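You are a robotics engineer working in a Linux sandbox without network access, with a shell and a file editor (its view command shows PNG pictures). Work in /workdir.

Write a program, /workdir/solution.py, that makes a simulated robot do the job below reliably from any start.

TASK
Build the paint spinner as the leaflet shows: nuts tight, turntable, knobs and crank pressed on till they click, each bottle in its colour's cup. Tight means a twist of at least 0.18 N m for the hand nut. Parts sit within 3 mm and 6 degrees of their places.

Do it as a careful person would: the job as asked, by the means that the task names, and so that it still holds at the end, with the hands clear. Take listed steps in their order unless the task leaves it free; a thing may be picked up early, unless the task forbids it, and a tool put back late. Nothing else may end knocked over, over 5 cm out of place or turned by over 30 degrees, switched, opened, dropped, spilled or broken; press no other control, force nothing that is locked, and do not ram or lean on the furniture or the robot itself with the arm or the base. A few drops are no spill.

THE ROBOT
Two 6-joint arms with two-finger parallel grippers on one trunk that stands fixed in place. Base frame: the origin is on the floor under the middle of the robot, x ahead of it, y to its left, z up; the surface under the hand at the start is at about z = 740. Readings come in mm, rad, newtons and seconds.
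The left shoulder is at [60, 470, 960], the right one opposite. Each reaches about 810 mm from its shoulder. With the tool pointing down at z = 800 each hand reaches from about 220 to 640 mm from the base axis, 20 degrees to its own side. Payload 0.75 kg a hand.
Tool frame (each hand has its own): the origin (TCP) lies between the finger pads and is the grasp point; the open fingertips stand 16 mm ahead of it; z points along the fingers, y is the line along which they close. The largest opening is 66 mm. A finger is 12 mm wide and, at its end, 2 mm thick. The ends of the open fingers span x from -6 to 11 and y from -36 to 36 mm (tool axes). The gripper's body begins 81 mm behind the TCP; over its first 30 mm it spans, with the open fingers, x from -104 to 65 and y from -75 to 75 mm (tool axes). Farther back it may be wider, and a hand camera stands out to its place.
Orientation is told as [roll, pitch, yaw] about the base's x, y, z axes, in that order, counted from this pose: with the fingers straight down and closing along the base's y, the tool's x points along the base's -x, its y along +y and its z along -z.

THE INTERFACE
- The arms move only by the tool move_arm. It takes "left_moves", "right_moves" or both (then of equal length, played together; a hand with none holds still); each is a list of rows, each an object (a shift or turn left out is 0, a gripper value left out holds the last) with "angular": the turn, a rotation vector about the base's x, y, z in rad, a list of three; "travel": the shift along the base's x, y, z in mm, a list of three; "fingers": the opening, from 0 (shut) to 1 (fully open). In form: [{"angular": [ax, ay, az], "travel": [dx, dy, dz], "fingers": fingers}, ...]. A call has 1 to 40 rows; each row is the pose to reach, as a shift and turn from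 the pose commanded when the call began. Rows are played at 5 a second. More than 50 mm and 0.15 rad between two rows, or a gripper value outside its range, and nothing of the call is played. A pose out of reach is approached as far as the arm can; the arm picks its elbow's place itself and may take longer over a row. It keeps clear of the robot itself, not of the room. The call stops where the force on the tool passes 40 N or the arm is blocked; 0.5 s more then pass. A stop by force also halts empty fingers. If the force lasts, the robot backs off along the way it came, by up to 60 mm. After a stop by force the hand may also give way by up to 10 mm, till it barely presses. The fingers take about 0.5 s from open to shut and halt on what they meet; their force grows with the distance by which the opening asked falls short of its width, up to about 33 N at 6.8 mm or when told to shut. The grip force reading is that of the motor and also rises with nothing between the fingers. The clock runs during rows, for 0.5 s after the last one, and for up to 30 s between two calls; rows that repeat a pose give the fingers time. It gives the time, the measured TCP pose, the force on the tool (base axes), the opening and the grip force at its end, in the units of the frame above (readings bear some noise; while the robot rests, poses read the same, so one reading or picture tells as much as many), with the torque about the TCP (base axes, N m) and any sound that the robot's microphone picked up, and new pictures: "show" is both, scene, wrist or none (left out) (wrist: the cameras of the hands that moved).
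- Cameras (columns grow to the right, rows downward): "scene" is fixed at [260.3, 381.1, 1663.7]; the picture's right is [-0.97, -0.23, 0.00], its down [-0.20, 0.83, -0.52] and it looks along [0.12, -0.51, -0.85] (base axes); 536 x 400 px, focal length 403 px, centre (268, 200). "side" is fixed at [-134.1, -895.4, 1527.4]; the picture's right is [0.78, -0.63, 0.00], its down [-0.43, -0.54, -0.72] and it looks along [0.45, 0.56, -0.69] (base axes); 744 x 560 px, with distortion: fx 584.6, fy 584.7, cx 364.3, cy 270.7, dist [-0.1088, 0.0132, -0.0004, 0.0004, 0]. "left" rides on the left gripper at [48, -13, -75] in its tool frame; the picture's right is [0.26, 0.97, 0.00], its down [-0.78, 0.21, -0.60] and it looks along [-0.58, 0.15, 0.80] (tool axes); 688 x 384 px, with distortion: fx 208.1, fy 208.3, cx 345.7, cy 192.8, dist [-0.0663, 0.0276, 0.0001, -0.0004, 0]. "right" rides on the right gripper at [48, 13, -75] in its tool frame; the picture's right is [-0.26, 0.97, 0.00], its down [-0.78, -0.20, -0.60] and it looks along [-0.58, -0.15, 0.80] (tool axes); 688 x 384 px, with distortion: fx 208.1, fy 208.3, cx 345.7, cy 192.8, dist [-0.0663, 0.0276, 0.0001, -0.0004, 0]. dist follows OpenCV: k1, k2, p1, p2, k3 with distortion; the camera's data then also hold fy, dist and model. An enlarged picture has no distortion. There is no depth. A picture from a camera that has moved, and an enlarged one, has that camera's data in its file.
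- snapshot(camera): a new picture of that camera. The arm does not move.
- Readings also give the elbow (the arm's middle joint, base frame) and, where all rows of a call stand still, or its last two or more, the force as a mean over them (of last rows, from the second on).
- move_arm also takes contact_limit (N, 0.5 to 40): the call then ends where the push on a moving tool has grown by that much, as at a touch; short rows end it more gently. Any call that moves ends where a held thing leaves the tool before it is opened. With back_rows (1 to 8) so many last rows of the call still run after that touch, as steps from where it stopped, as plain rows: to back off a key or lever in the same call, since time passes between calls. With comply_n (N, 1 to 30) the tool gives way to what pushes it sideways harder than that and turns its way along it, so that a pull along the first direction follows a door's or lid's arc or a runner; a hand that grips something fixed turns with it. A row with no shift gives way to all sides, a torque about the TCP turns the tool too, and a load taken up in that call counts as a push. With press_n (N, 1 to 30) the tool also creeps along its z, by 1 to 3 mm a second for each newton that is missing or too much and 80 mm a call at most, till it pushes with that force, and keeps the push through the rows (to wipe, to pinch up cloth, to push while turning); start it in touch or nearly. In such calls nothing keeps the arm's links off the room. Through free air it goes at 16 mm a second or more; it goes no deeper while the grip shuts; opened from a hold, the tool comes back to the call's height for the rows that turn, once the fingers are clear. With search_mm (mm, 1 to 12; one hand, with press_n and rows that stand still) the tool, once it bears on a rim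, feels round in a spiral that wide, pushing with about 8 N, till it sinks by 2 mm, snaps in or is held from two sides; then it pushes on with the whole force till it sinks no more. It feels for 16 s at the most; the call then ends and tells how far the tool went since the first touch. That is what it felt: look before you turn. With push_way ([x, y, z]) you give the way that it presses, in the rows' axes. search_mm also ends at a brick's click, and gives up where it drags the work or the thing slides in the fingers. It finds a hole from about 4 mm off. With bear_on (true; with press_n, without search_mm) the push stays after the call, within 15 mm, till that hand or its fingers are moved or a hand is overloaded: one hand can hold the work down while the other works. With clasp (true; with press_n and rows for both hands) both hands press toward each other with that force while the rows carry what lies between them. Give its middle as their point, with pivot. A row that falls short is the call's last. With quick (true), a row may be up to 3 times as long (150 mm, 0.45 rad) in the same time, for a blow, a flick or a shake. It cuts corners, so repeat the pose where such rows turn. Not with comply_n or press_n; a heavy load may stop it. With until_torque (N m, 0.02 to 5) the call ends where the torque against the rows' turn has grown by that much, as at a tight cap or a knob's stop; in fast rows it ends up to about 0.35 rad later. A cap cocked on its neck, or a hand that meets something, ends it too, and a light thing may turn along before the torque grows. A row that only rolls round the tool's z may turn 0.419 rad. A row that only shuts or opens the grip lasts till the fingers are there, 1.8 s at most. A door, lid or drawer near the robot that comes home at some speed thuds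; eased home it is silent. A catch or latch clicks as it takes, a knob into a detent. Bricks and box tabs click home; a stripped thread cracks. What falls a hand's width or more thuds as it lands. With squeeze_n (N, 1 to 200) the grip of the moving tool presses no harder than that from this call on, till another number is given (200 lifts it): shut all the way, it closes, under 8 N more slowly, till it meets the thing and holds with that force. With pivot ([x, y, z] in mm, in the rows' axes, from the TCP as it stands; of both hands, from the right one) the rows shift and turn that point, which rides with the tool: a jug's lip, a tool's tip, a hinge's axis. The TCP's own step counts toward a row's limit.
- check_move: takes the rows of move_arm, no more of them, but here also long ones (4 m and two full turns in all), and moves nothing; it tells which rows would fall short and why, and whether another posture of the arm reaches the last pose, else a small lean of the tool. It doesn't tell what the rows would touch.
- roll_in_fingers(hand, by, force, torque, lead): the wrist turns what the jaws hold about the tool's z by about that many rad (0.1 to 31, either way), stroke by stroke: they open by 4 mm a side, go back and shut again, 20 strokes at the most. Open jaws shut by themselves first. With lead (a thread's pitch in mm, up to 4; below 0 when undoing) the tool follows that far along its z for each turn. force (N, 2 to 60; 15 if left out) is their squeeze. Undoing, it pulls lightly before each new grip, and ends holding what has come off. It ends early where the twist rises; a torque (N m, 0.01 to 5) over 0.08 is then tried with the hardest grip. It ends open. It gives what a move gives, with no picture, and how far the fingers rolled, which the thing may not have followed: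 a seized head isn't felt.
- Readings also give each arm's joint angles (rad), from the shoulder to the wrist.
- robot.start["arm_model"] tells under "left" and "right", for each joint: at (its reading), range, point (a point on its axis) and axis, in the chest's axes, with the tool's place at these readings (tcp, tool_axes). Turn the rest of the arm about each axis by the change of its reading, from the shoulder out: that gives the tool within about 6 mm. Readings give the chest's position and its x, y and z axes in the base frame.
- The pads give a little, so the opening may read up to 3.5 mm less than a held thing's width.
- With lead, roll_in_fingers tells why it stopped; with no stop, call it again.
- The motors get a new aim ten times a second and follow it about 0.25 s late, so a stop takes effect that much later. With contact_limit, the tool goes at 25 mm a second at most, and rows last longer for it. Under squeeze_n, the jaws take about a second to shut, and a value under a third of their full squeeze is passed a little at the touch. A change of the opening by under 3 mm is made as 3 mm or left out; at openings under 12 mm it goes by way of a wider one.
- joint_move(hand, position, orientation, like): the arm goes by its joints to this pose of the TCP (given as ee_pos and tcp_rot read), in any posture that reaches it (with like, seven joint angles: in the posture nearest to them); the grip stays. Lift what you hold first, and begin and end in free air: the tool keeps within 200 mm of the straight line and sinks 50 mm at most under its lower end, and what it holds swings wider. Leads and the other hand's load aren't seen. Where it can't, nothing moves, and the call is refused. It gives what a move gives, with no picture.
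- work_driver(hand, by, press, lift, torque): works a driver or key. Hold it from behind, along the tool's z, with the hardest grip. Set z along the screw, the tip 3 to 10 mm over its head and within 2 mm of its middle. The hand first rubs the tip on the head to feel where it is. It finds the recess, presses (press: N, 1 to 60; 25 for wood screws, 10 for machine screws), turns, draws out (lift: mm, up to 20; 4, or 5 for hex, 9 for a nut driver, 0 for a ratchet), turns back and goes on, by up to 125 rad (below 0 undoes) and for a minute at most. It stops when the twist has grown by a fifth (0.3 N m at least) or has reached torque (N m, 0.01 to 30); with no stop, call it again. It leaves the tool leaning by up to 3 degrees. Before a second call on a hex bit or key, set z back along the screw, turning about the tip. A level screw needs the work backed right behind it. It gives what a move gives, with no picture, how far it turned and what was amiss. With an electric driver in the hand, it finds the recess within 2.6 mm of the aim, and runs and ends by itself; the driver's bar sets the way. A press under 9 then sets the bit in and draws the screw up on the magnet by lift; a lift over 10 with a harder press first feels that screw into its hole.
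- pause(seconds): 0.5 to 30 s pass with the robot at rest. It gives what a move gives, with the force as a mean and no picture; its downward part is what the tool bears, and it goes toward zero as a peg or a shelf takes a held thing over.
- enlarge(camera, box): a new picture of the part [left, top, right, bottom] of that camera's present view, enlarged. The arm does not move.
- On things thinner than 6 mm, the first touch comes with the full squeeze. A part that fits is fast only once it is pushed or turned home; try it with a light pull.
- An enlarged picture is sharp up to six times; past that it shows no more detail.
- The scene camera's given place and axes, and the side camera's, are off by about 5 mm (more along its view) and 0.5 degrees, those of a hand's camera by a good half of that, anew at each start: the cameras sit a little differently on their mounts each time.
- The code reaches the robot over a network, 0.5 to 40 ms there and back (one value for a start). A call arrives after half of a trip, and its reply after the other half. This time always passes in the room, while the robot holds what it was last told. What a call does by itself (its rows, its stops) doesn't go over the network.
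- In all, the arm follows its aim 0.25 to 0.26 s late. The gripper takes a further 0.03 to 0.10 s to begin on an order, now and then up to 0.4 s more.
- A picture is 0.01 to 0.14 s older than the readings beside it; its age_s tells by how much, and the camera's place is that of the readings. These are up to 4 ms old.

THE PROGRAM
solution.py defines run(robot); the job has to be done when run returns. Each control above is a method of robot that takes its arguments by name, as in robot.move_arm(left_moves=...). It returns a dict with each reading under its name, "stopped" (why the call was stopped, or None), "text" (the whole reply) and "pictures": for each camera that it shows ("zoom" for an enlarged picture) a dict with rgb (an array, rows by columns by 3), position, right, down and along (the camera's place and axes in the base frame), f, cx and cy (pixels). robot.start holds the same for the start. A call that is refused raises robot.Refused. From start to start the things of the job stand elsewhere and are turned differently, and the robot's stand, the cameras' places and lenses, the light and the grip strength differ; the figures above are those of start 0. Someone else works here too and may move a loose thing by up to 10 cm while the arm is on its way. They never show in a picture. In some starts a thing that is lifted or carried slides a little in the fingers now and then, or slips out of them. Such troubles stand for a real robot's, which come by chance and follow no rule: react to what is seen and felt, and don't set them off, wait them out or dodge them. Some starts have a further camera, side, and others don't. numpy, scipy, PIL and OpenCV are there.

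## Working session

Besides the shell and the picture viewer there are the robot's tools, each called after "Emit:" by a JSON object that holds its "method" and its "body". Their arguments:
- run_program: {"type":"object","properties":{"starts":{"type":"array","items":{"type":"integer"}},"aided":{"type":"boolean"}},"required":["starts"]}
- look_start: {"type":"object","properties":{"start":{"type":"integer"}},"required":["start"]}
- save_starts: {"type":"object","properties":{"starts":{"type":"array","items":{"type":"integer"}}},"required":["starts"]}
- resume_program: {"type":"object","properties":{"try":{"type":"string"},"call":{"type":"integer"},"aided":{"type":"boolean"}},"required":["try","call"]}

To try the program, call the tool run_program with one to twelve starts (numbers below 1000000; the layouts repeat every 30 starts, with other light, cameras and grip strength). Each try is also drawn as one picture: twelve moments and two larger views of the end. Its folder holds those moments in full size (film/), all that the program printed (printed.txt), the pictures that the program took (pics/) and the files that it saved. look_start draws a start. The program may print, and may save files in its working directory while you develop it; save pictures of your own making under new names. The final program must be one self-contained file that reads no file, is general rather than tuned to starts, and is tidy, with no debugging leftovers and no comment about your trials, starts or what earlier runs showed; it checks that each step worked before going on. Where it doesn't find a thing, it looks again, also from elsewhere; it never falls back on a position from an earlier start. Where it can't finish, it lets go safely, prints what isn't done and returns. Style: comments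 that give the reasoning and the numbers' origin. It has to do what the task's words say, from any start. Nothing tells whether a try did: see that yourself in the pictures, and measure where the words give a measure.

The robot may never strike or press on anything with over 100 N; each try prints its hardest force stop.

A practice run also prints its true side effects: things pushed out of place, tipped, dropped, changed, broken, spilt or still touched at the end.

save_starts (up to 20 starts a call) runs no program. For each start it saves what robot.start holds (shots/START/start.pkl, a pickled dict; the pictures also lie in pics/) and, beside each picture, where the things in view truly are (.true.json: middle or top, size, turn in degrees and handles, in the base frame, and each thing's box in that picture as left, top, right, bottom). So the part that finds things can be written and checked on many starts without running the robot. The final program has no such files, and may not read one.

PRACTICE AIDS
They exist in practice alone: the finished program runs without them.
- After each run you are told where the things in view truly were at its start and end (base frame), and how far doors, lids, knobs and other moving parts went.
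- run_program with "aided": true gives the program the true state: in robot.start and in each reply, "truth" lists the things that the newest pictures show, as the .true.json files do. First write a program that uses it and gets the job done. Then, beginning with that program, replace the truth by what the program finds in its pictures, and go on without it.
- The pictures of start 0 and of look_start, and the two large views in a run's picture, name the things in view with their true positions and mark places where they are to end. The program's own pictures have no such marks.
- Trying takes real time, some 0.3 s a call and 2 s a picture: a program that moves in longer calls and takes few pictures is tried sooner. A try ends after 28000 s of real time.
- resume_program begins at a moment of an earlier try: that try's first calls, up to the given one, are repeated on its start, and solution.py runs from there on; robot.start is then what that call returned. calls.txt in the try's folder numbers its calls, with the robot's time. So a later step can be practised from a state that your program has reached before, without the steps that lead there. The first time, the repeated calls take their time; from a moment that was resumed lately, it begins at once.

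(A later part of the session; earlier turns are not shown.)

View /workdir/v/a.jpg

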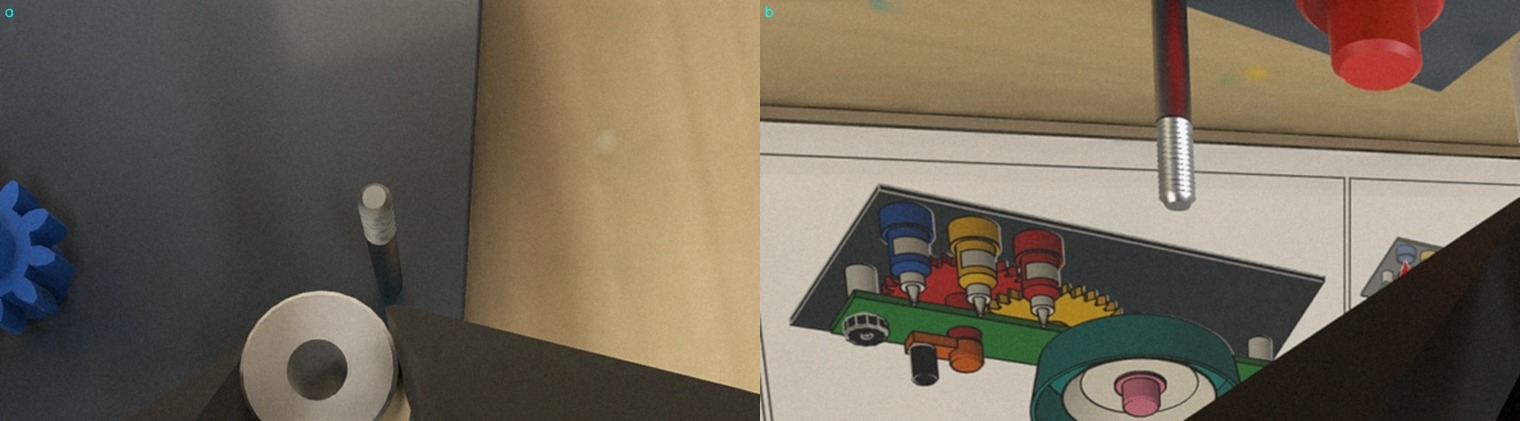

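```bash
cd /workdir; cat src/ORDER; wc -l src/*.py; cat src/a_geom.py src/c_arm.py
```

```text
src/a_geom.py src/b_shape.py src/c_parts.py src/c_arm.py src/d_see.py src/e_cal.py src/f_start.py src/h_room.py src/g_find.py src/i_plan.py src/j_bench.py src/k_hands.py src/l_job.py
   110 src/a_geom.py
   182 src/b_shape.py
   253 src/c_arm.py
   149 src/c_parts.py
   261 src/d_see.py
    85 src/e_cal.py
    49 src/f_start.py
   110 src/g_find.py
   138 src/h_room.py
   201 src/i_plan.py
   204 src/j_bench.py
   179 src/k_hands.py
   253 src/l_job.py
  2174 total
import copy
from functools import cache, cached_property
from itertools import product
from typing import NamedTuple

import cv2
import numpy as np
from scipy.spatial.transform import Rotation


# ---------------------------------------------------------------------------------------------
# Poses are 4 x 4 matrices in mm. A twist is (turn in rad, shift in mm).
# ---------------------------------------------------------------------------------------------

UPWARD = np.array([0.0, 0.0, 1.0])


def rx(a):
    c, s = np.cos(a), np.sin(a)
    return np.array([[1, 0, 0], [0, c, -s], [0, s, c]])


def ry(a):
    c, s = np.cos(a), np.sin(a)
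    return np.array([[c, 0, s], [0, 1, 0], [-s, 0, c]])


def rz(a):
    c, s = np.cos(a), np.sin(a)
    return np.array([[c, -s, 0], [s, c, 0], [0, 0, 1]])


def rot(vector):
    return cv2.Rodrigues(np.array(vector, float))[0]


def rotvec(R):
    return Rotation.from_matrix(R[:3, :3]).as_rotvec()


def pose(R=None, p=(0, 0, 0)):
    M = np.eye(4)
    if R is not None:
        M[:3, :3] = R
    M[:3, 3] = p
    return M


def shift(x=0.0, y=0.0, z=0.0):
    return pose(None, (x, y, z))


def inv(M):
    return pose(M[:3, :3].T, -M[:3, :3].T @ M[:3, 3])


def apply(M, X):
    return np.asarray(X) @ M[:3, :3].T + M[:3, 3]


def from_twist(d):
    return pose(rot(d[:3]), d[3:])


def to_twist(M):
    return np.r_[rotvec(M), M[:3, 3]]


def adjoint(M):
    """Turns a small twist given in the frame M into the same motion in the parent frame."""
    R, (x, y, z) = M[:3, :3], M[:3, 3]
    A = np.zeros((6, 6))
    A[:3, :3] = A[3:, 3:] = R
    A[3:, :3] = np.array([[0, -z, y], [z, 0, -x], [-y, x, 0]]) @ R
    return A


def unit(v):
    v = np.asarray(v, float)
    return v / np.maximum(np.linalg.norm(v, axis=-1, keepdims=True), 1e-12)


def wrap(a, period=2 * np.pi):
    return (a + period / 2) % period - period / 2


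def heading(v):
    return np.arctan2(v[1], v[0])


def swing(a, b):
    """The smallest turn that takes the direction a to b."""
    axis = np.cross(a, b)
    return rot(unit(axis) * np.arctan2(np.linalg.norm(axis), np.dot(a, b)))


def tilt_of(M):
    return np.arccos(np.clip(M[2, 2], -1, 1))


def raised(M, height):
    return shift(z=height) @ M


def offset(M, d):
    return shift(*d) @ M


SPIN = np.radians(15)
SPINS = np.array([pose(rz(k * SPIN)) for k in range(24)])


# ---------------------------------------------------------------------------------------------
# The arms: geometry (from robot.start["arm_model"]) and motion against the joints' friction.
# ---------------------------------------------------------------------------------------------

SHOULDER = {"right": np.array([60.0, -470, 960]), "left": np.array([60.0, 470, 960])}
UPPER_ARM, FOREARM, HAND = np.array([59.55, 0, 300.0]), 300.0, 199.7
DOWN = np.diag([-1.0, 1, -1])                                   # the tool's axes at roll = pitch = yaw = 0
WRIST_TO_TOOL = np.array([[0, 0, 1.0], [0, 1, 0], [-1, 0, 0]])
# The joint ranges, less a margin; the elbow and the wrist's pitch also stay off their straight
# positions, where small moves of the tool need large moves of the joints.
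JOINT_LOW = np.array([-2.9, -1.7, 0.46, -2.6, 0.2, -2.88])
JOINT_HIGH = np.array([2.9, 1.18, 2.95, 2.6, 2.1, 2.88])
STRETCH = 601.6                         # from shoulder to wrist, with the elbow just past that margin
WIDE_OPEN = 66.0
STIFFNESS = np.array([43, 265, 227, 78, 37, 10.4])      # N m a rad; fits the force of a push on the table
LEAST_TURN = np.array([0.5, 1, 1, 2, 2, 2]) / 1000     # smaller turns are lost in the readings' noise


def links(side, q):
    """The elbow, the wrist and the tool's pose at these joint angles."""
    A = rz(q[0]) @ ry(q[1])
    B = A @ ry(q[2] - np.pi / 2)
    W = B @ rx(q[3]) @ ry(q[4]) @ rx(q[5])
    elbow = SHOULDER[side] + A @ UPPER_ARM
    wrist = elbow + B[:, 0] * FOREARM
    return elbow, wrist, pose(W @ WRIST_TO_TOOL, wrist + W[:, 0] * HAND)


def forward(side, q):
    return links(side, q)[2]


def inverse(side, M, stretch=605.8):
    """Joint angles, elbow up, for one tool pose or a stack of them; pulled in if it is too far."""
    w = M[..., :3, 3] - M[..., :3, 2] * HAND - SHOULDER[side]
    upper, bend = np.linalg.norm(UPPER_ARM), np.arctan2(UPPER_ARM[0], UPPER_ARM[2])
    d = np.minimum(np.linalg.norm(w, axis=-1), stretch)
    q0 = np.arctan2(w[..., 1], w[..., 0])
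    q1 = (np.arctan2(np.hypot(w[..., 0], w[..., 1]), w[..., 2]) - bend
          - np.arccos(np.clip((upper ** 2 + d ** 2 - FOREARM ** 2) / (2 * upper * d), -1, 1)))
    q2 = np.pi + bend - np.arccos(np.clip((upper ** 2 + FOREARM ** 2 - d ** 2) / (2 * upper * FOREARM), -1, 1))
    B = Rotation.from_euler("ZY", np.stack([q0, q1 + q2 - np.pi / 2], -1)).as_matrix()
    W = np.swapaxes(B, -1, -2) @ M[..., :3, :3] @ WRIST_TO_TOOL.T
    return np.stack([q0, q1, q2, np.arctan2(W[..., 1, 0], -W[..., 2, 0]), np.arccos(np.clip(W[..., 0, 0], -1, 1)),
                     np.arctan2(W[..., 0, 1], W[..., 0, 2])], -1)


def jacobian(side, q):
    """The tool's turn and shift (base axes) for each rad of each joint."""
    elbow, wrist, M = links(side, q)
    A = rz(q[0])
    B = A @ ry(q[1] + q[2] - np.pi / 2)
    axes = np.array([UPWARD, A[:, 1], A[:, 1], B[:, 0], (B @ rx(q[3]))[:, 1], M[:3, 2]])
    points = np.array([SHOULDER[side], SHOULDER[side], elbow, wrist, wrist, wrist])
    return np.r_[axes.T, np.cross(axes, M[:3, 3] - points).T]


def hand_axes(yaw, lean=0.0):
    """Fingers down, closing level; a positive lean points them outward along the yaw."""
    return rz(yaw) @ ry(-lean) @ DOWN


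def between(A, B, share):
    return pose(rot(rotvec(B[:3, :3] @ A[:3, :3].T) * share) @ A[:3, :3], A[:3, 3] + (B[:3, 3] - A[:3, 3]) * share)


def gap(A, B):
    return np.linalg.norm(A[:3, 3] - B[:3, 3]), np.linalg.norm(rotvec(A[:3, :3] @ B[:3, :3].T))


def lag(side, q):
    """How far each joint's command has to lead it in a slow move: a share for the arm's weight
    and one against the way it turns, for friction. Both were measured over the work space."""
    _, wrist, M = links(side, q)
    outward = rz(q[0])[:, 0]
    reach = (wrist + 100 * M[:3, 2] - SHOULDER[side]) @ outward
    weight = np.array([0, -0.0485 * reach, -6, 1, -1 - 5 * M[:3, 2] @ outward, 0])
    friction = np.array([2, 9 + 0.0205 * reach, 7, 1.5, 3.5, 2])
    return weight / 1000, friction / 1000


class Mishap(Exception):
    """A move that went wrong, after which the step can be tried again."""


class Arm:
    """Moves an arm by its joints, with their lag added to every command."""

    def __init__(self, robot, side):
        self.robot, self.side = robot, side
        self.offset = np.zeros(6)               # true joint angles less their readings
        self.squeeze = self.load = None
        self.clicks = 0                         # how many have been heard while this arm moved
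        self.read(robot.start)
        self.command = self.q.copy()
        self.lens = robot.start["pictures"][side]
        self.told_mount = inv(self.tool) @ camera_pose(self.lens)
        self.mount, self.mount_doubt = self.told_mount.copy(), 5.0
        self.balance, self.woods = np.full(3, 1 / 255, np.float32), []

    def read(self, reply):
        self.reply = reply
        R = Rotation.from_euler("xyz", reply[self.side + "_tcp_rot"]).as_matrix() @ DOWN
        self.q = inverse(self.side, pose(R, reply[self.side + "_ee_pos"]))
        self.width = reply[self.side + "_grip_width"]
        self.force = np.array(reply.get(self.side + "_mean force", reply[self.side + "_force"]))
        self.moment = np.array(reply[self.side + "_moment"])
        self.clicks += any(sound in reply.get("heard", "") for sound in ("snap", "click"))

    @property
    def tool(self):
        return forward(self.side, self.q + self.offset)

    M = tool                                    # as the carrier of a part

    def joints_for(self, M):
        return inverse(self.side, M, STRETCH) - self.offset

    def send(self, commands, opening=None, **options):
        """Plays joint commands as rows, split where a step is longer than a row may be. Returns
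        False at a stop that the options asked for; any other stop is a mishap."""
        steps, last = [], self.command
        for command in commands:
            far, turn = gap(forward(self.side, last), forward(self.side, command))
            count = int(max(far / 46, turn / 0.14)) + 1
            steps += [last + (command - last) * (k + 1) / count for k in range(count)]
            last = command
        for k in range(0, len(steps), 40):
            start, rows = forward(self.side, self.command), []
            for command in steps[k:k + 40]:
                d = difference(forward(self.side, command), start)
                rows.append({"angular": d[:3].tolist(), "travel": d[3:].tolist()})
                if opening is not None:
                    rows[-1]["fingers"] = float(np.clip(opening / WIDE_OPEN, 0, 1))
            self.read(self.robot.move_arm(**{self.side + "_moves": rows}, **options))
            if self.reply["stopped"]:               # the robot then holds the pose that it has got to
                self.command = self.q.copy()
                if not options or "left the tool" in self.reply["stopped"]:
                    raise Mishap(self.reply["stopped"])
                return False
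            self.command = command
        return True

    def follow(self, path, opening=None, learn=True, **options):
        """Plays joint angles, one set for each row. The robot doesn't report its command, so
        after a free move it is taken to lead each joint that has turned by just that joint's lag."""
        commands, last, lead, way = [], self.q, self.command - self.q, np.zeros(6)
        for q in path:
            moving = abs(q - last) > LEAST_TURN
            way, last = np.where(moving, np.sign(q - last), way), np.where(moving, q, last)
            weight, friction = lag(self.side, last)
            lead = np.where(way != 0, weight + way * friction, lead)
            commands.append(last + lead)
        done = self.send(commands, opening, **options)
        if done and learn:
            self.command = np.where(way != 0, self.q + lead, self.command)
        return done

    def line(self, goal, step):
        """Joint angles along a straight line to a tool pose, in rows of this many mm."""
        start = self.tool
        far, turn = gap(start, goal)
        count = int(max(far, turn * 300) / step) + 1
        return [self.joints_for(between(start, goal, (k + 1) / count)) for k in range(count)]

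    def move(self, goal, step=8.0, opening=None, **options):
        """A straight move; after a slow one, two more rows let the joints come to rest."""
        path = self.line(goal, step)
        return self.follow(path + path[-1:] * (2 if step < 10 else 0), opening, **options)

    def approach(self, goal, back, within=0.8, tries=3):
        """Comes to a pose from the offset back, and does so again till it isn't beside it. The
        joints stick, so small corrections fail, but the same approach twice ends alike."""
        for k in range(tries):
            if k or gap(self.tool, goal)[0] > np.linalg.norm(back) + 3:
                self.move(moved(goal, np.r_[0, 0, 0, back]), 12)
            self.move(goal, 4)
            miss = difference(self.tool, goal)
            if np.linalg.norm(np.cross(miss[3:], unit(back))) < within and np.linalg.norm(miss[:3]) < within / 80:
                break

    def swing_to(self, q, opening=None):
        """A fast move in free air, straight in the joints, with a soft start and end."""
        middle = forward(self.side, (self.q + q) / 2)
        far = gap(forward(self.side, self.q), middle)[0] + gap(middle, forward(self.side, q))[0]
        count = int(max(far / 40, abs(q - self.q).max() / 0.12)) + 1
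        shares = np.r_[0.4, np.arange(1, count), count - 0.35, count - 0.1, count] / count
        return self.follow([self.q + (q - self.q) * s for s in np.sort(shares)], opening, learn=False)

    def fingers(self, opening, squeeze=None):
        options = {}
        if squeeze is not None and squeeze != self.squeeze:
            self.squeeze = options["squeeze_n"] = squeeze
        return self.send([self.command], opening, **options)

    def twist_about(self, X):
        """The torque on the tool about the upright line through X."""
        return (self.moment + np.cross(self.tool[:3, 3] - X, self.force) / 1000)[2]

    def lead_for(self, force=(0, 0, 0), twist=0.0):
        """How far the joints' commands have to lead for the tool to push and twist this hard."""
        return jacobian(self.side, self.q).T @ np.r_[0, 0, twist, np.divide(force, 1000)] / STIFFNESS

    def push(self, force):
        """A step toward pushing straight down with this force. A command that simply lay deeper
        would push half as hard outward too, so each joint is led by its own share of the load."""
        sideways = self.force[:2] * ramp(np.linalg.norm(self.force[:2]), 2, 6)
        self.send([self.command + self.lead_for(np.r_[0.6 * sideways, np.clip(self.force[2] - force, -8, 12)])] * 3)

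    def bear(self, force):
        """Pushes down with about this force on what the tool or its load stands on."""
        for _ in range(6):
            if abs(self.force[2] - force) > 1.5 + force / 10:
                self.push(force)

    def wiggle(self, bearing, force, twist):
        """Pushes the load to and fro, along the bearing and across it, so that it slides through
        the middle of its play. The force is too small to drag the base."""
        rows = []
        for way, turn in zip(rz(bearing)[:, :2].T, (twist, -twist)):
            rows += [self.command + sign * self.lead_for(force * way, turn) for sign in (1, 1, 1, -1, -1, -1)]
        self.send(rows + [self.command] * 3)

    def feel_round(self, width):
        """Has the robot search in a spiral for the hole under the load."""
        before, down = self.q, -forward(self.side, self.q)[:3, :3] @ self.tool[2, :3]
        if self.send([self.command] * 3, press_n=8, search_mm=width, push_way=down.tolist()):
            self.command = self.command + self.q - before

    def look(self, X=None, size=None):
        """An enlarged picture that is size mm high at the place X; else the camera's whole view."""
        lens = self.lens
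        whole = np.array(lens["rgb"].shape[1::-1], float)
        corner, span = np.zeros(2), whole
        if X is not None:
            x, y, z = apply(inv(self.tool @ self.mount), X)
            z = max(z, 20)
            span = whole * np.clip(size * lens["f"] / z / whole[1], 1 / 6, 1)
            bend = 1 + lens["dist"][0] * min((x * x + y * y) / z ** 2, 1)
            middle = np.array([x, y]) / z * bend * lens["f"] + (lens["cx"], lens["cy"])
            corner = np.clip(middle - span / 2, 0, whole - span)
        picture = self.robot.enlarge(camera=self.side, box=np.r_[corner, corner + span].tolist())["pictures"]["zoom"]
        self.q = inverse(self.side, camera_pose(picture) @ inv(self.told_mount))
        return View(picture, self)

    def viewpoint(self, X, distance, R):
        """The tool pose with these axes from which the camera sees X clear of the fingers."""
        return pose(R, X - R @ (CLEAR_SIGHT * distance + self.mount[:3, 3]))


CLEAR_SIGHT = unit([-0.24, 0, 1])       # in the tool's axes: between the picture's top and the fingers
```

```bash
cd /workdir; cat src/i_plan.py src/j_bench.py
```

```text
# ---------------------------------------------------------------------------------------------
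# Planning: how to hold a part so that the hand can reach, and has room, both where the part is
# and where it goes. A part that is too far away or lies badly is set down on the way.
# ---------------------------------------------------------------------------------------------

class Grip(NamedTuple):
    width: float            # between the pads
    heights: tuple          # where on the part the pads may sit
    floor: float            # how low on it the fingertips may go while it stands
    squeeze: float          # N
    leans: int = 90         # how far the hand may lean from the part's axis, in degrees
    radius: float = 0.0     # for a wall: how far from the axis it is,
    slope: float = 0.0      # and how far it leans outward, in degrees
    slack: float = 6.0      # the gap at each pad while the hand is open


GRIPS = {
    "crank gear": Grip(18.6, (38,), 12, 25, 60), "double gear": Grip(19.7, (27.5,), 22.2, 30, 60),
    "spindle": Grip(15.9, (42,), 23.5, 25, 120), "spacer": Grip(18, (24, 17), 2, 20, 130),
    "bridge": Grip(46.2, (2.9,), -5, 33, 40, slack=4.5), "nut": Grip(25.2, (10.5,), 2, 25, 60),
    "turntable": Grip(16.8, (12.5,), 4.5, 30, 60), "knob": Grip(26, (12.5,), 3.5, 30, 100),
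    "crank": Grip(21.1, (9.5,), 1.5, 30, 60), "grip": Grip(15.7, (16,), 2, 30, 130, slack=5),
    "guard": Grip(3.2, (34,), -99, 33, 40, 71.9, 9.5), "dish": Grip(0.6, (10.5,), -99, 7, 30, 50.8, 45, 4.2),
    **{colour + " bottle": Grip(23.8, (34,), 2, 10, 130) for colour in CUPS},
}
LIFT = 60.0         # a hand has to be able to rise this far from where it works
DETOUR = 2.5        # the cost of setting a part down on the way: that of a lean of 55 degrees


def opening_for(kind):
    return GRIPS[kind].width + 2 * GRIPS[kind].slack


@cache
def holds(kind):
    """The tool's poses in the part's frame, and how much worse each is than a straight, deep hold.
    The hand leans about the line along which it closes, so that both pads lie flat on the part."""
    grip, found = GRIPS[kind], []
    depths = (12,) if kind == "dish" else (3,) if grip.radius else (3, 10, 12.5, 14.3)
    turns = (0, 180) if grip.radius or kind in NOT_ROUND else (0,)
    # Each site: how far along the part, how high, the floor there, the hand's turn, and a cost.
    sites = [(0, height, grip.floor, turn, 0.1 * k) for k, height in enumerate(grip.heights) for turn in turns]
    if kind == "bridge":            # anywhere between the collar and the crank's hole
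        sites += [(along, *site[1:4], (along / 50) ** 2) for along in (30, -20, 50) for site in sites]
    if kind == "crank":             # above its arm, the hub can be held from any side
        sites += [(0, 13, 9.3, turn, 1) for turn in range(30, 360, 30)]
    # Leaning the other way by over 20 degrees, the camera would be too low to see over a wall.
    leans = np.radians(range(-grip.leans, (20 if grip.radius else grip.leans) + 1, 10))
    for (along, height, floor, turn, cost), lean in product(sites, leans):
        least = TIP - (height - floor - 7 * abs(np.sin(lean))) / np.cos(lean) if abs(lean) < 1.3 else 0
        for depth in {max(least, depth) for depth in depths}:
            if depth < TIP - 1.4:
                R = rx(-np.radians(grip.slope)) @ rz(np.radians(turn)) @ ry(-lean) @ DOWN
                found.append((pose(R, (along, grip.radius, height)) @ shift(-1, 0, -depth),
                              cost + min((lean / 0.6) ** 2, 2 + abs(lean)) + 0.3 * (depth / 12.5) ** 6))
    return np.array([G for G, _ in found]), np.array([cost for _, cost in found])


def alike(kind, M):
    """The poses in which a part looks the same as in M; the first has its y level."""
    if kind in NOT_ROUND:
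        return M[None]
    return M @ pose(rz(np.arctan2(-M[2, 1], -M[2, 0]))) @ SPINS


def effort(arm, room, poses, opening, lift=LIFT):
    """How awkward each of an array of tool poses is: infinite if out of reach or in something."""
    flat = poses.reshape(-1, 4, 4)
    q = arm.joints_for(flat)
    good = within_range(q) & within_range(arm.joints_for(raised(flat, lift)))
    clear = np.where(good, 0.0, -1.0)
    for points in (hand_points(opening)[::17], hand_points(opening)):       # a few points rule most poses out
        for some in np.array_split(np.flatnonzero(clear >= 0), good.sum() // 500 + 1):
            clear[some] = room.clearance(flat[some], points)
    cost = (0.4 * ramp(q[:, 2], 0.8, 0.46) + 0.12 * q[:, 3] ** 2 + ramp(q[:, 4], 0.6, 0.2) + 0.3 * ramp(q[:, 4], 1.9, 2.1)
            + 0.03 * q[:, 5] ** 2 + 0.5 * ramp(abs(q[:, 5]), 2.5, 2.9) + 1.5 * ramp(clear, 5, 0) ** 2 + 0.3 * ramp(clear, 12, 4))
    return np.where(clear >= 0, cost, np.inf).reshape(poses.shape[:-2])


def with_spare(cost, steps):
    """The costs for a hand that also has to be able to turn so many of SPINS' steps each way."""
    return np.max([np.roll(cost, k, -1) for k in range(-steps, steps + 1)], axis=0)


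def free_spots(room, usable, kind, shoulders, count):
    """Flat, bare places for a part, with room round them and near these shoulders."""
    radius = SHAPES[kind].size / 2 * (0.9 if GRIPS[kind].radius else 1) + 5
    X = MAP_CORNER + np.stack(np.indices(MAP_SIZE), -1) * CELL
    heights = np.where((room.heights == PEG_TOP) & (kind == "guard"), MAT, room.heights)    # it may stand on a peg
    flat = np.maximum(*(distance_to((heights != floor) | ~usable) for floor in (TABLE, MAT)))
    worth = np.minimum(distance_to(room.heights > PEG_TOP) - radius, 70) + np.minimum(distance_to(room.heights > MAT), radius + 15)
    for shoulder in shoulders:
        worth -= 0.5 * np.maximum(abs(np.linalg.norm(X - shoulder[:2], axis=-1) - 460) - 90, 0)
    worth[flat < radius] = -np.inf
    spots = []
    while len(spots) < count and worth.max() > -np.inf:
        cell = np.unravel_index(worth.argmax(), MAP_SIZE)
        spots.append(np.r_[X[cell], heights[cell]])
        worth[np.linalg.norm(X - X[cell], axis=-1) < 50] = -np.inf
    return spots


def stops_for(part, M, room, usable):
    """Poses in which a part can be set down on its way."""
    kind, stops = part.kind, []
    if kind == "bridge" and tilt_of(M) < 0.12:                      # back on its rails, turned end for end
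        stops.append(M @ pose(rz(np.pi)))
    for shoulders, count in [(SHOULDER.values(), 3)] + [([shoulder], 2) for shoulder in SHOULDER.values()]:
        for k, spot in enumerate(free_spots(room, usable, kind, shoulders, count)):
            stops += [resting(kind, 0, yaw, spot) for yaw in np.radians(range(0, 360, 30 if kind in NOT_ROUND else 360))]
            if tilt_of(M) > 1 and 90 in RESTS[kind] and k == 0:
                stops += [resting(kind, 90, yaw, spot) for yaw in np.radians(range(0, 360, 45))]
    return stops


class Move(NamedTuple):
    cost: float             # of the whole way to the seat
    arm: Arm
    hold: np.ndarray        # the tool in the frame of the part as it lies
    stop: np.ndarray        # where the part is set down; None for its seat


def plan(arms, part, room, usable, seat_cost, avoid=(), level=False):
    """The first move of the cheapest way for a part to its seat. seat_cost(arm, holds) tells what
    each hold costs there; avoid lists tool poses that failed; level asks for a stop on the way."""
    kind, opening = part.kind, opening_for(part.kind)
    G, own = holds(kind)
    X = part.points
    lowest = X[X[:, 2] < X[:, 2].min() + 1]
    floor = np.median(np.minimum(room.heights[cells(lowest)], MAT))     # surer than the part's height in a picture
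    M = raised(part.M, max(floor - X[:, 2].min(), 0) + (kind == "bridge") * 1.5)
    tools = alike(kind, M)[None] @ G[:, None]
    worry = sum(3 * ramp(np.linalg.norm(tools[..., :3, :3] - N[:3, :3], axis=(-2, -1)), 1.0, 0.3) for N in avoid)
    here = np.array([effort(arm, room, tools, opening) + worry for arm in arms])
    leave = here.min(2) + own                                           # for each arm and hold
    arrive = np.array([seat_cost(arm, G) for arm in arms])
    options = [(leave + arrive + 2 * DETOUR * level, None)]
    if options[0][0].min() > DETOUR + 1:
        stops = stops_for(part, M, room, usable)
        there = np.array([[effort(arm, room, alike(kind, N)[None] @ G[:, None], opening).min(1) for arm in arms]
                          for N in stops]).reshape(len(stops), len(arms), len(G))
        onward = (there + own + arrive).min((1, 2))                     # from each stop to the seat
        second = np.array([(there + own + cost).min((1, 2)) + DETOUR + rest for cost, rest in zip(there, onward)])
        options += [(leave + cost + DETOUR + rest, N)
                    for N, cost, rest in zip(stops, there, np.minimum(onward, second.min(0, initial=np.inf)))]
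    cost, stop = min(options, key=lambda option: option[0].min())
    if cost.min() == np.inf:
        raise Failure(f"no hand can bring the {kind} to its place")
    k, hold = np.unravel_index(cost.argmin(), cost.shape)
    return Move(cost.min(), arms[k], inv(M) @ tools[hold, here[k, hold].argmin()], stop)


# ---------------------------------------------------------------------------------------------
# The leaflet's steps.
# ---------------------------------------------------------------------------------------------

class Step(NamedTuple):
    kind: str
    host: str               # the part that it goes on
    seat: tuple             # its foot's place on the host
    entry: float            # how far above the seat it first has to fit
    spare: int = 0          # how many of SPINS' steps the hand has to be able to turn there, each way


SPACER_TOP, BRIDGE_TOP = 33.9, 39.7
STEPS = [
    Step("crank gear", "base", (CRANK_X, PIN_Y, 0), PIN_TOP),
    Step("double gear", "base", (DOUBLE_X, PIN_Y, 0), PIN_TOP, 1),
    Step("spindle", "base", (SPINDLE_X, PIN_Y, 0), PIN_TOP, 1),
    *(Step("spacer", "base", (x, PIN_Y, 0), POST_TOP) for x in (-POST_X, POST_X)),
    Step("bridge", "base", (0, PIN_Y, SPACER_TOP), POST_TOP - SPACER_TOP),
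    *(Step("nut", "base", (x, PIN_Y, BRIDGE_TOP), POST_TOP - BRIDGE_TOP, 1) for x in (-POST_X, POST_X)),
    Step("guard", "bridge", (SPINDLE_X, 0, 5.8), 6.2),
    Step("turntable", "spindle", (0, 0, 53.5), 10.3),
    Step("dish", "turntable", (0, 0, 3), 17.7),
    Step("knob", "turntable", (0, 0, 3.6), 17.1),
    Step("crank", "crank gear", (0, 0, 51.2), 8.8),
    Step("grip", "crank", (THROW, 0, 8.3), 12.7),
    *(Step(colour + " bottle", "base", (*CUPS[colour], 0), CUP_TOP) for colour in CUPS),
]
# The finger under the dish's rim can't go down into the guard: the dish is let go on the hub, this
# far above its seat and with the held side (its +y) tipped up.
DISH_RELEASE = shift(z=10) @ pose(rx(np.radians(12)))


def seats_for(step, host, base):
    """The poses in which the hand may leave a part on its host, and a cost for each."""
    seat = pose(base[:3, :3], apply(host, step.seat))
    if step.kind == "bridge":
        return seat[None], np.zeros(1)
    if step.kind == "crank":        # it turns freely, but the leaflet shows it pointing along the base
        return seat @ SPINS, 2 * abs(wrap(np.arange(len(SPINS)) * SPIN))
    return seat @ SPINS @ (DISH_RELEASE if step.kind == "dish" else np.eye(4)), np.zeros(len(SPINS))


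def seat_costs(arm, room, step, seats, G):
    """For each hold and each of the seat's poses."""
    poses, extra = seats
    return with_spare(effort(arm, room, poses[None] @ G[:, None], opening_for(step.kind)), step.spare) + extra


# ---------------------------------------------------------------------------------------------
# The work bench: what is known of it, looking, and moving the hands over it.
# ---------------------------------------------------------------------------------------------

GOOD_FIT, FAIR_FIT = 0.5, 0.4      # the lesser merit will do where the hand has felt that the part is
HOLLOW = 0.78       # the grip's hole is about half as bright as its rim, its shut end as bright


class Bench:
    def __init__(self, robot):
        self.robot = robot
        self.arms = self.right, self.left = Arm(robot, "right"), Arm(robot, "left")
        self.base = self.heights = self.usable = None
        self.parts = []

    def survey_views(self, aside=0.0):
        """Pictures of the whole work area, from above the leaflet's top. The parts lie within
        530 mm of the base to either side; the wall at the table's end is some 300 mm farther."""
        views = []
        for arm in self.arms:
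            self.park(*(other for other in self.arms if other is not arm))
            rows = [y for y in self.base.M[1, 3] + aside + np.arange(-420, 430, 120) if (y < 0) == (arm is self.right)]
            for k, y in enumerate(rows):
                for x in (290, 450, 610)[::(-1) ** k]:
                    way = np.array([x, y, 0]) - SHOULDER[arm.side] * (1, 1, 0)
                    reach = np.linalg.norm(way)
                    M = pose(hand_axes(heading(way), np.interp(reach, (250, 450, 560, 720), (-0.05, 0.05, 0.25, 0.35))),
                             SHOULDER[arm.side] + way * min(560 / reach, 1) + (0, 0, 60))
                    arm.swing_to(arm.joints_for(M), WIDE_OPEN)
                    sight = arm.tool @ arm.mount[:, 3]
                    views.append(arm.look(sight[:3] + 370 * arm.tool[:3, :3] @ CLEAR_SIGHT, 340))
                    views[-1].note_wood()
        return views

    def survey(self):
        """Calibrates the arms, finds all parts and maps the table."""
        high_views, views = [], []
        self.base = Part("base", calibrate_arms(self.arms, high_views))
        for aside in (0, 60):
            views += self.survey_views(aside)
            chart = colour_chart(views, {SHAPES[kind].colour for kind in KIT} | {"wood", "mat"})
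            self.parts = find_parts(views, chart, KIT, [self.base.points])
            if len(self.parts) == len(KIT):
                break
        self.heights = height_map(views + high_views, chart, self.things())
        self.usable = footprint(np.concatenate([part.points for part in self.things()]))    # surely on the table
        for part in self.parts:
            if part.kind == "bridge":
                self.usable &= ~footprint(part.points)                                     # it hides its rails

    def things(self, *without):
        return [part for part in [self.base] + self.parts if part not in without]

    def room(self, *without):
        return Room(self.heights, self.things(*without, *(arm.load for arm in self.arms)))

    def in_front(self, part):
        """The shapes and poses of what may hide this part."""
        return [(other.shape, other.M) for other in self.things(part)
                if np.linalg.norm(other.middle - part.middle) < (other.shape.size + part.shape.size) / 2 + 90]

    def see(self, views, part, prior, loose=None, reach=0, least=GOOD_FIT):
        """Fits a part to these views, from up to reach mm off, and keeps the fit if it is good.
        Where it is poor, the looser prior gets a try, and is believed if it fits clearly better."""
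        shape, others, guess = part.shape, self.in_front(part), part.M
        if reach:
            pixels_a_mm = np.clip(40 / shape.size, 0.6, 1.5)
            guess = slide_into_place(views[0].shrunk(int(round(views[0].scale(part.middle) / pixels_a_mm))), shape, guess, reach)[1]
        M = sharpen(views, shape, guess, prior, others)
        merit = merit_of(views, shape, M, others, 0.2)
        if merit < 0.8 and loose is not None:
            for start in (M, fit(views, shape, guess, loose, (40,) + COARSE, others)[0]):
                N = sharpen(views, shape, sharpen(views, shape, start, loose, others), loose, others)
                other = merit_of(views, shape, N, others, 0.2)
                if other > merit + 0.1:
                    merit, M = other - 0.08, N
        if merit > least:
            part.put(M, part.carrier)
        return merit

    def moving_points(self, arm, opening=None):
        """Points on the hand and on what it holds, in the tool's frame."""
        points = hand_points(round(max(arm.width, opening or 0)))
        if arm.load is None:
            return points
        X = arm.load.shape.points
        return np.r_[points, with_margin(apply(arm.load.local, X[::len(X) // 600 + 1]), 2)]

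    def travel(self, arm, goal, opening=None):
        """Takes the hand straight up, across and straight down to a pose, as low as there is room."""
        room, points, start = self.room(), self.moving_points(arm, opening), arm.tool
        droop = min(4 + gap(start, goal)[0] / 20, 14)       # a long move keeps less well to its way
        routes = []
        for rise, pull in product((0, 12, 30, 55, 85, 120, 170, 230), (0, 0.25)):
            top = max(start[2, 3], goal[2, 3]) + rise
            ends = [raised(M, top - M[2, 3]) for M in (start, goal)]
            inner = [moved(M, np.r_[0, 0, 0, (SHOULDER[arm.side] - M[:3, 3]) * (pull, pull, 0)]) for M in ends]
            corners = [arm.joints_for(M) for M in ([ends[0], *inner, ends[1]] if pull else ends)]
            path = np.concatenate([np.linspace(a, b, int(abs(b - a).max() / 0.025) + 2) for a, b in zip(corners, corners[1:])])
            clear = room.clearance(np.array([raised(forward(arm.side, q), -droop) for q in path]), points).min()
            routes.append((min(clear, droop), ends, corners))
            if clear >= droop:
                break
        _, ends, corners = max(routes, key=lambda route: route[0])
        if ends[0][2, 3] > start[2, 3] + 1:
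            arm.move(ends[0], 20)
        for q in corners[1:]:
            arm.swing_to(q, opening)
        if ends[1][2, 3] > goal[2, 3] + 1:
            arm.move(goal, 20)

    def park(self, *arms):
        for arm in arms:
            M = forward(arm.side, PARKED[arm.side])
            if gap(arm.tool, M)[0] > 60:
                if self.heights is None:
                    arm.swing_to(PARKED[arm.side])
                else:
                    self.travel(arm, M)

    def use(self, arm):
        self.park(*(other for other in self.arms if other is not arm))
        return arm

    def nearer_arm(self, X):
        reach = [np.linalg.norm((X - SHOULDER[arm.side])[:2]) for arm in self.arms]
        return self.right if reach[0] < max(reach[1], 620) else self.left

    def look_from_above(self, arm, X, distance, yaws=(0, 0.6, -0.6, 1.2, -1.2), leans=(0.2, 0, 0.45, -0.2, 0.7)):
        """Takes the camera to the first of these viewpoints on X that the arm can reach."""
        room, bearing = self.room(), heading(X - SHOULDER[arm.side])
        poses = np.array([arm.viewpoint(X, distance + farther, hand_axes(bearing + yaw, lean))
                          for farther in (0, 50, 120) for yaw in yaws for lean in leans])
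        good = within_range(arm.joints_for(poses)) & (room.clearance(raised(poses, -15), hand_points(WIDE_OPEN)) > 10)
        self.travel(arm, poses[good.argmax() if good.any() else -1], None if arm.load else WIDE_OPEN)

    def inspect(self, part):
        """Measures a loose part from close by. Tells whether it is still there."""
        arm, shape = self.use(self.nearer_arm(part.middle)), part.shape
        self.look_from_above(arm, part.middle, 165 + shape.size / 3)
        view = arm.look(part.middle, 1.1 * shape.size + 45)
        merit = self.see([view], part, resting_belief(0.12), reach=15)
        if merit < 0.65:
            other, M = recognise(view, part.kind, part.middle, 20)
            if other > max(merit, GOOD_FIT):
                merit = other
                part.put(M, None)
        if merit < GOOD_FIT:
            return False
        # One picture tells a small part's tilt and height poorly, and most stand or lie level on the floor.
        axis, middle, others = part.M[:3, 2], part.middle, self.in_front(part)
        M = pose(swing(axis, unit(axis * (1, 1, 0)) if abs(axis[2]) < 0.5 else UPWARD) @ part.M[:3, :3])
        above = middle[2] + (apply(M, shape.points) - apply(M, shape.middle))[:, 2].min() - min(self.heights[cells(middle)], MAT)
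        if above < 6:
            middle = view.at_height(view.project(middle), middle[2] - above)
        M = sharpen([view], shape, shift(*(middle - apply(M, shape.middle))) @ M, resting_belief(0.004, 1.5), others)
        if merit_of([view], shape, M, others) > merit - (0.15 if gap(M, part.M)[1] < 0.12 else 0.04):
            part.put(M, None)
        if part.kind == "grip":
            self.tell_ends(arm, part)
        return True

    def tell_ends(self, arm, part):
        """The crank's grip has nearly the same outline either way round, so look into one end."""
        axis = part.M[:3, 2]
        if abs(axis[2]) < 0.7:
            yaw = wrap(heading(axis) - heading(part.middle - SHOULDER[arm.side]), np.pi)
            self.look_from_above(arm, part.middle, 160, (yaw, 0.75 * yaw, yaw + np.pi), (0.6, 0.5, 0.75))
        view = arm.look(part.middle, 60)
        self.see([view], part, resting_belief(0.01, 1.5), reach=8)
        self.check_ends(view, part)

    def check_ends(self, view, part):
        """Turns the grip's pose end for end if the view shows its hole at the top or none at its foot."""
        seen = hollowness(view, part)
        note("ends", seen)
        if seen and (seen[1] < HOLLOW) == (seen[0] > 0):
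            part.put(part.M @ pose(rx(np.pi), 2 * part.shape.middle), part.carrier)

    def views_round(self, X):
        """Four pictures of the table to some 200 mm round a place."""
        arm, views = self.use(self.nearer_arm(X)), []
        for corner in SPINS[3::6]:
            self.look_from_above(arm, X + 70 * corner[:3, 0], 380)
            views.append(arm.look(X + 20 * corner[:3, 0], 420))
        return views

    def locate(self, part):
        """Finds a loose part: where it was last seen, else round that place, else anywhere."""
        X, colour = np.r_[part.middle[:2], CHART_HEIGHT], part.shape.colour
        alike_in_colour = [other.points for other in self.parts if other is not part and other.shape.colour == colour]
        cups = [apply(self.base.M, apply(shift(*place), SHAPES["knob"].points)) for place in CUPS.values()]
        for look in (None, lambda: self.views_round(X), self.survey_views, lambda: self.survey_views(60)):
            if look:
                views = look()
                found = find_parts(views, colour_chart(views, {colour, "wood", "mat"}), [part.kind], alike_in_colour + cups)
                if not found:
                    continue
                part.put(found[0].M, None)
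            if self.inspect(part):
                return
        raise Failure(f"the {part.kind} wasn't found")
```

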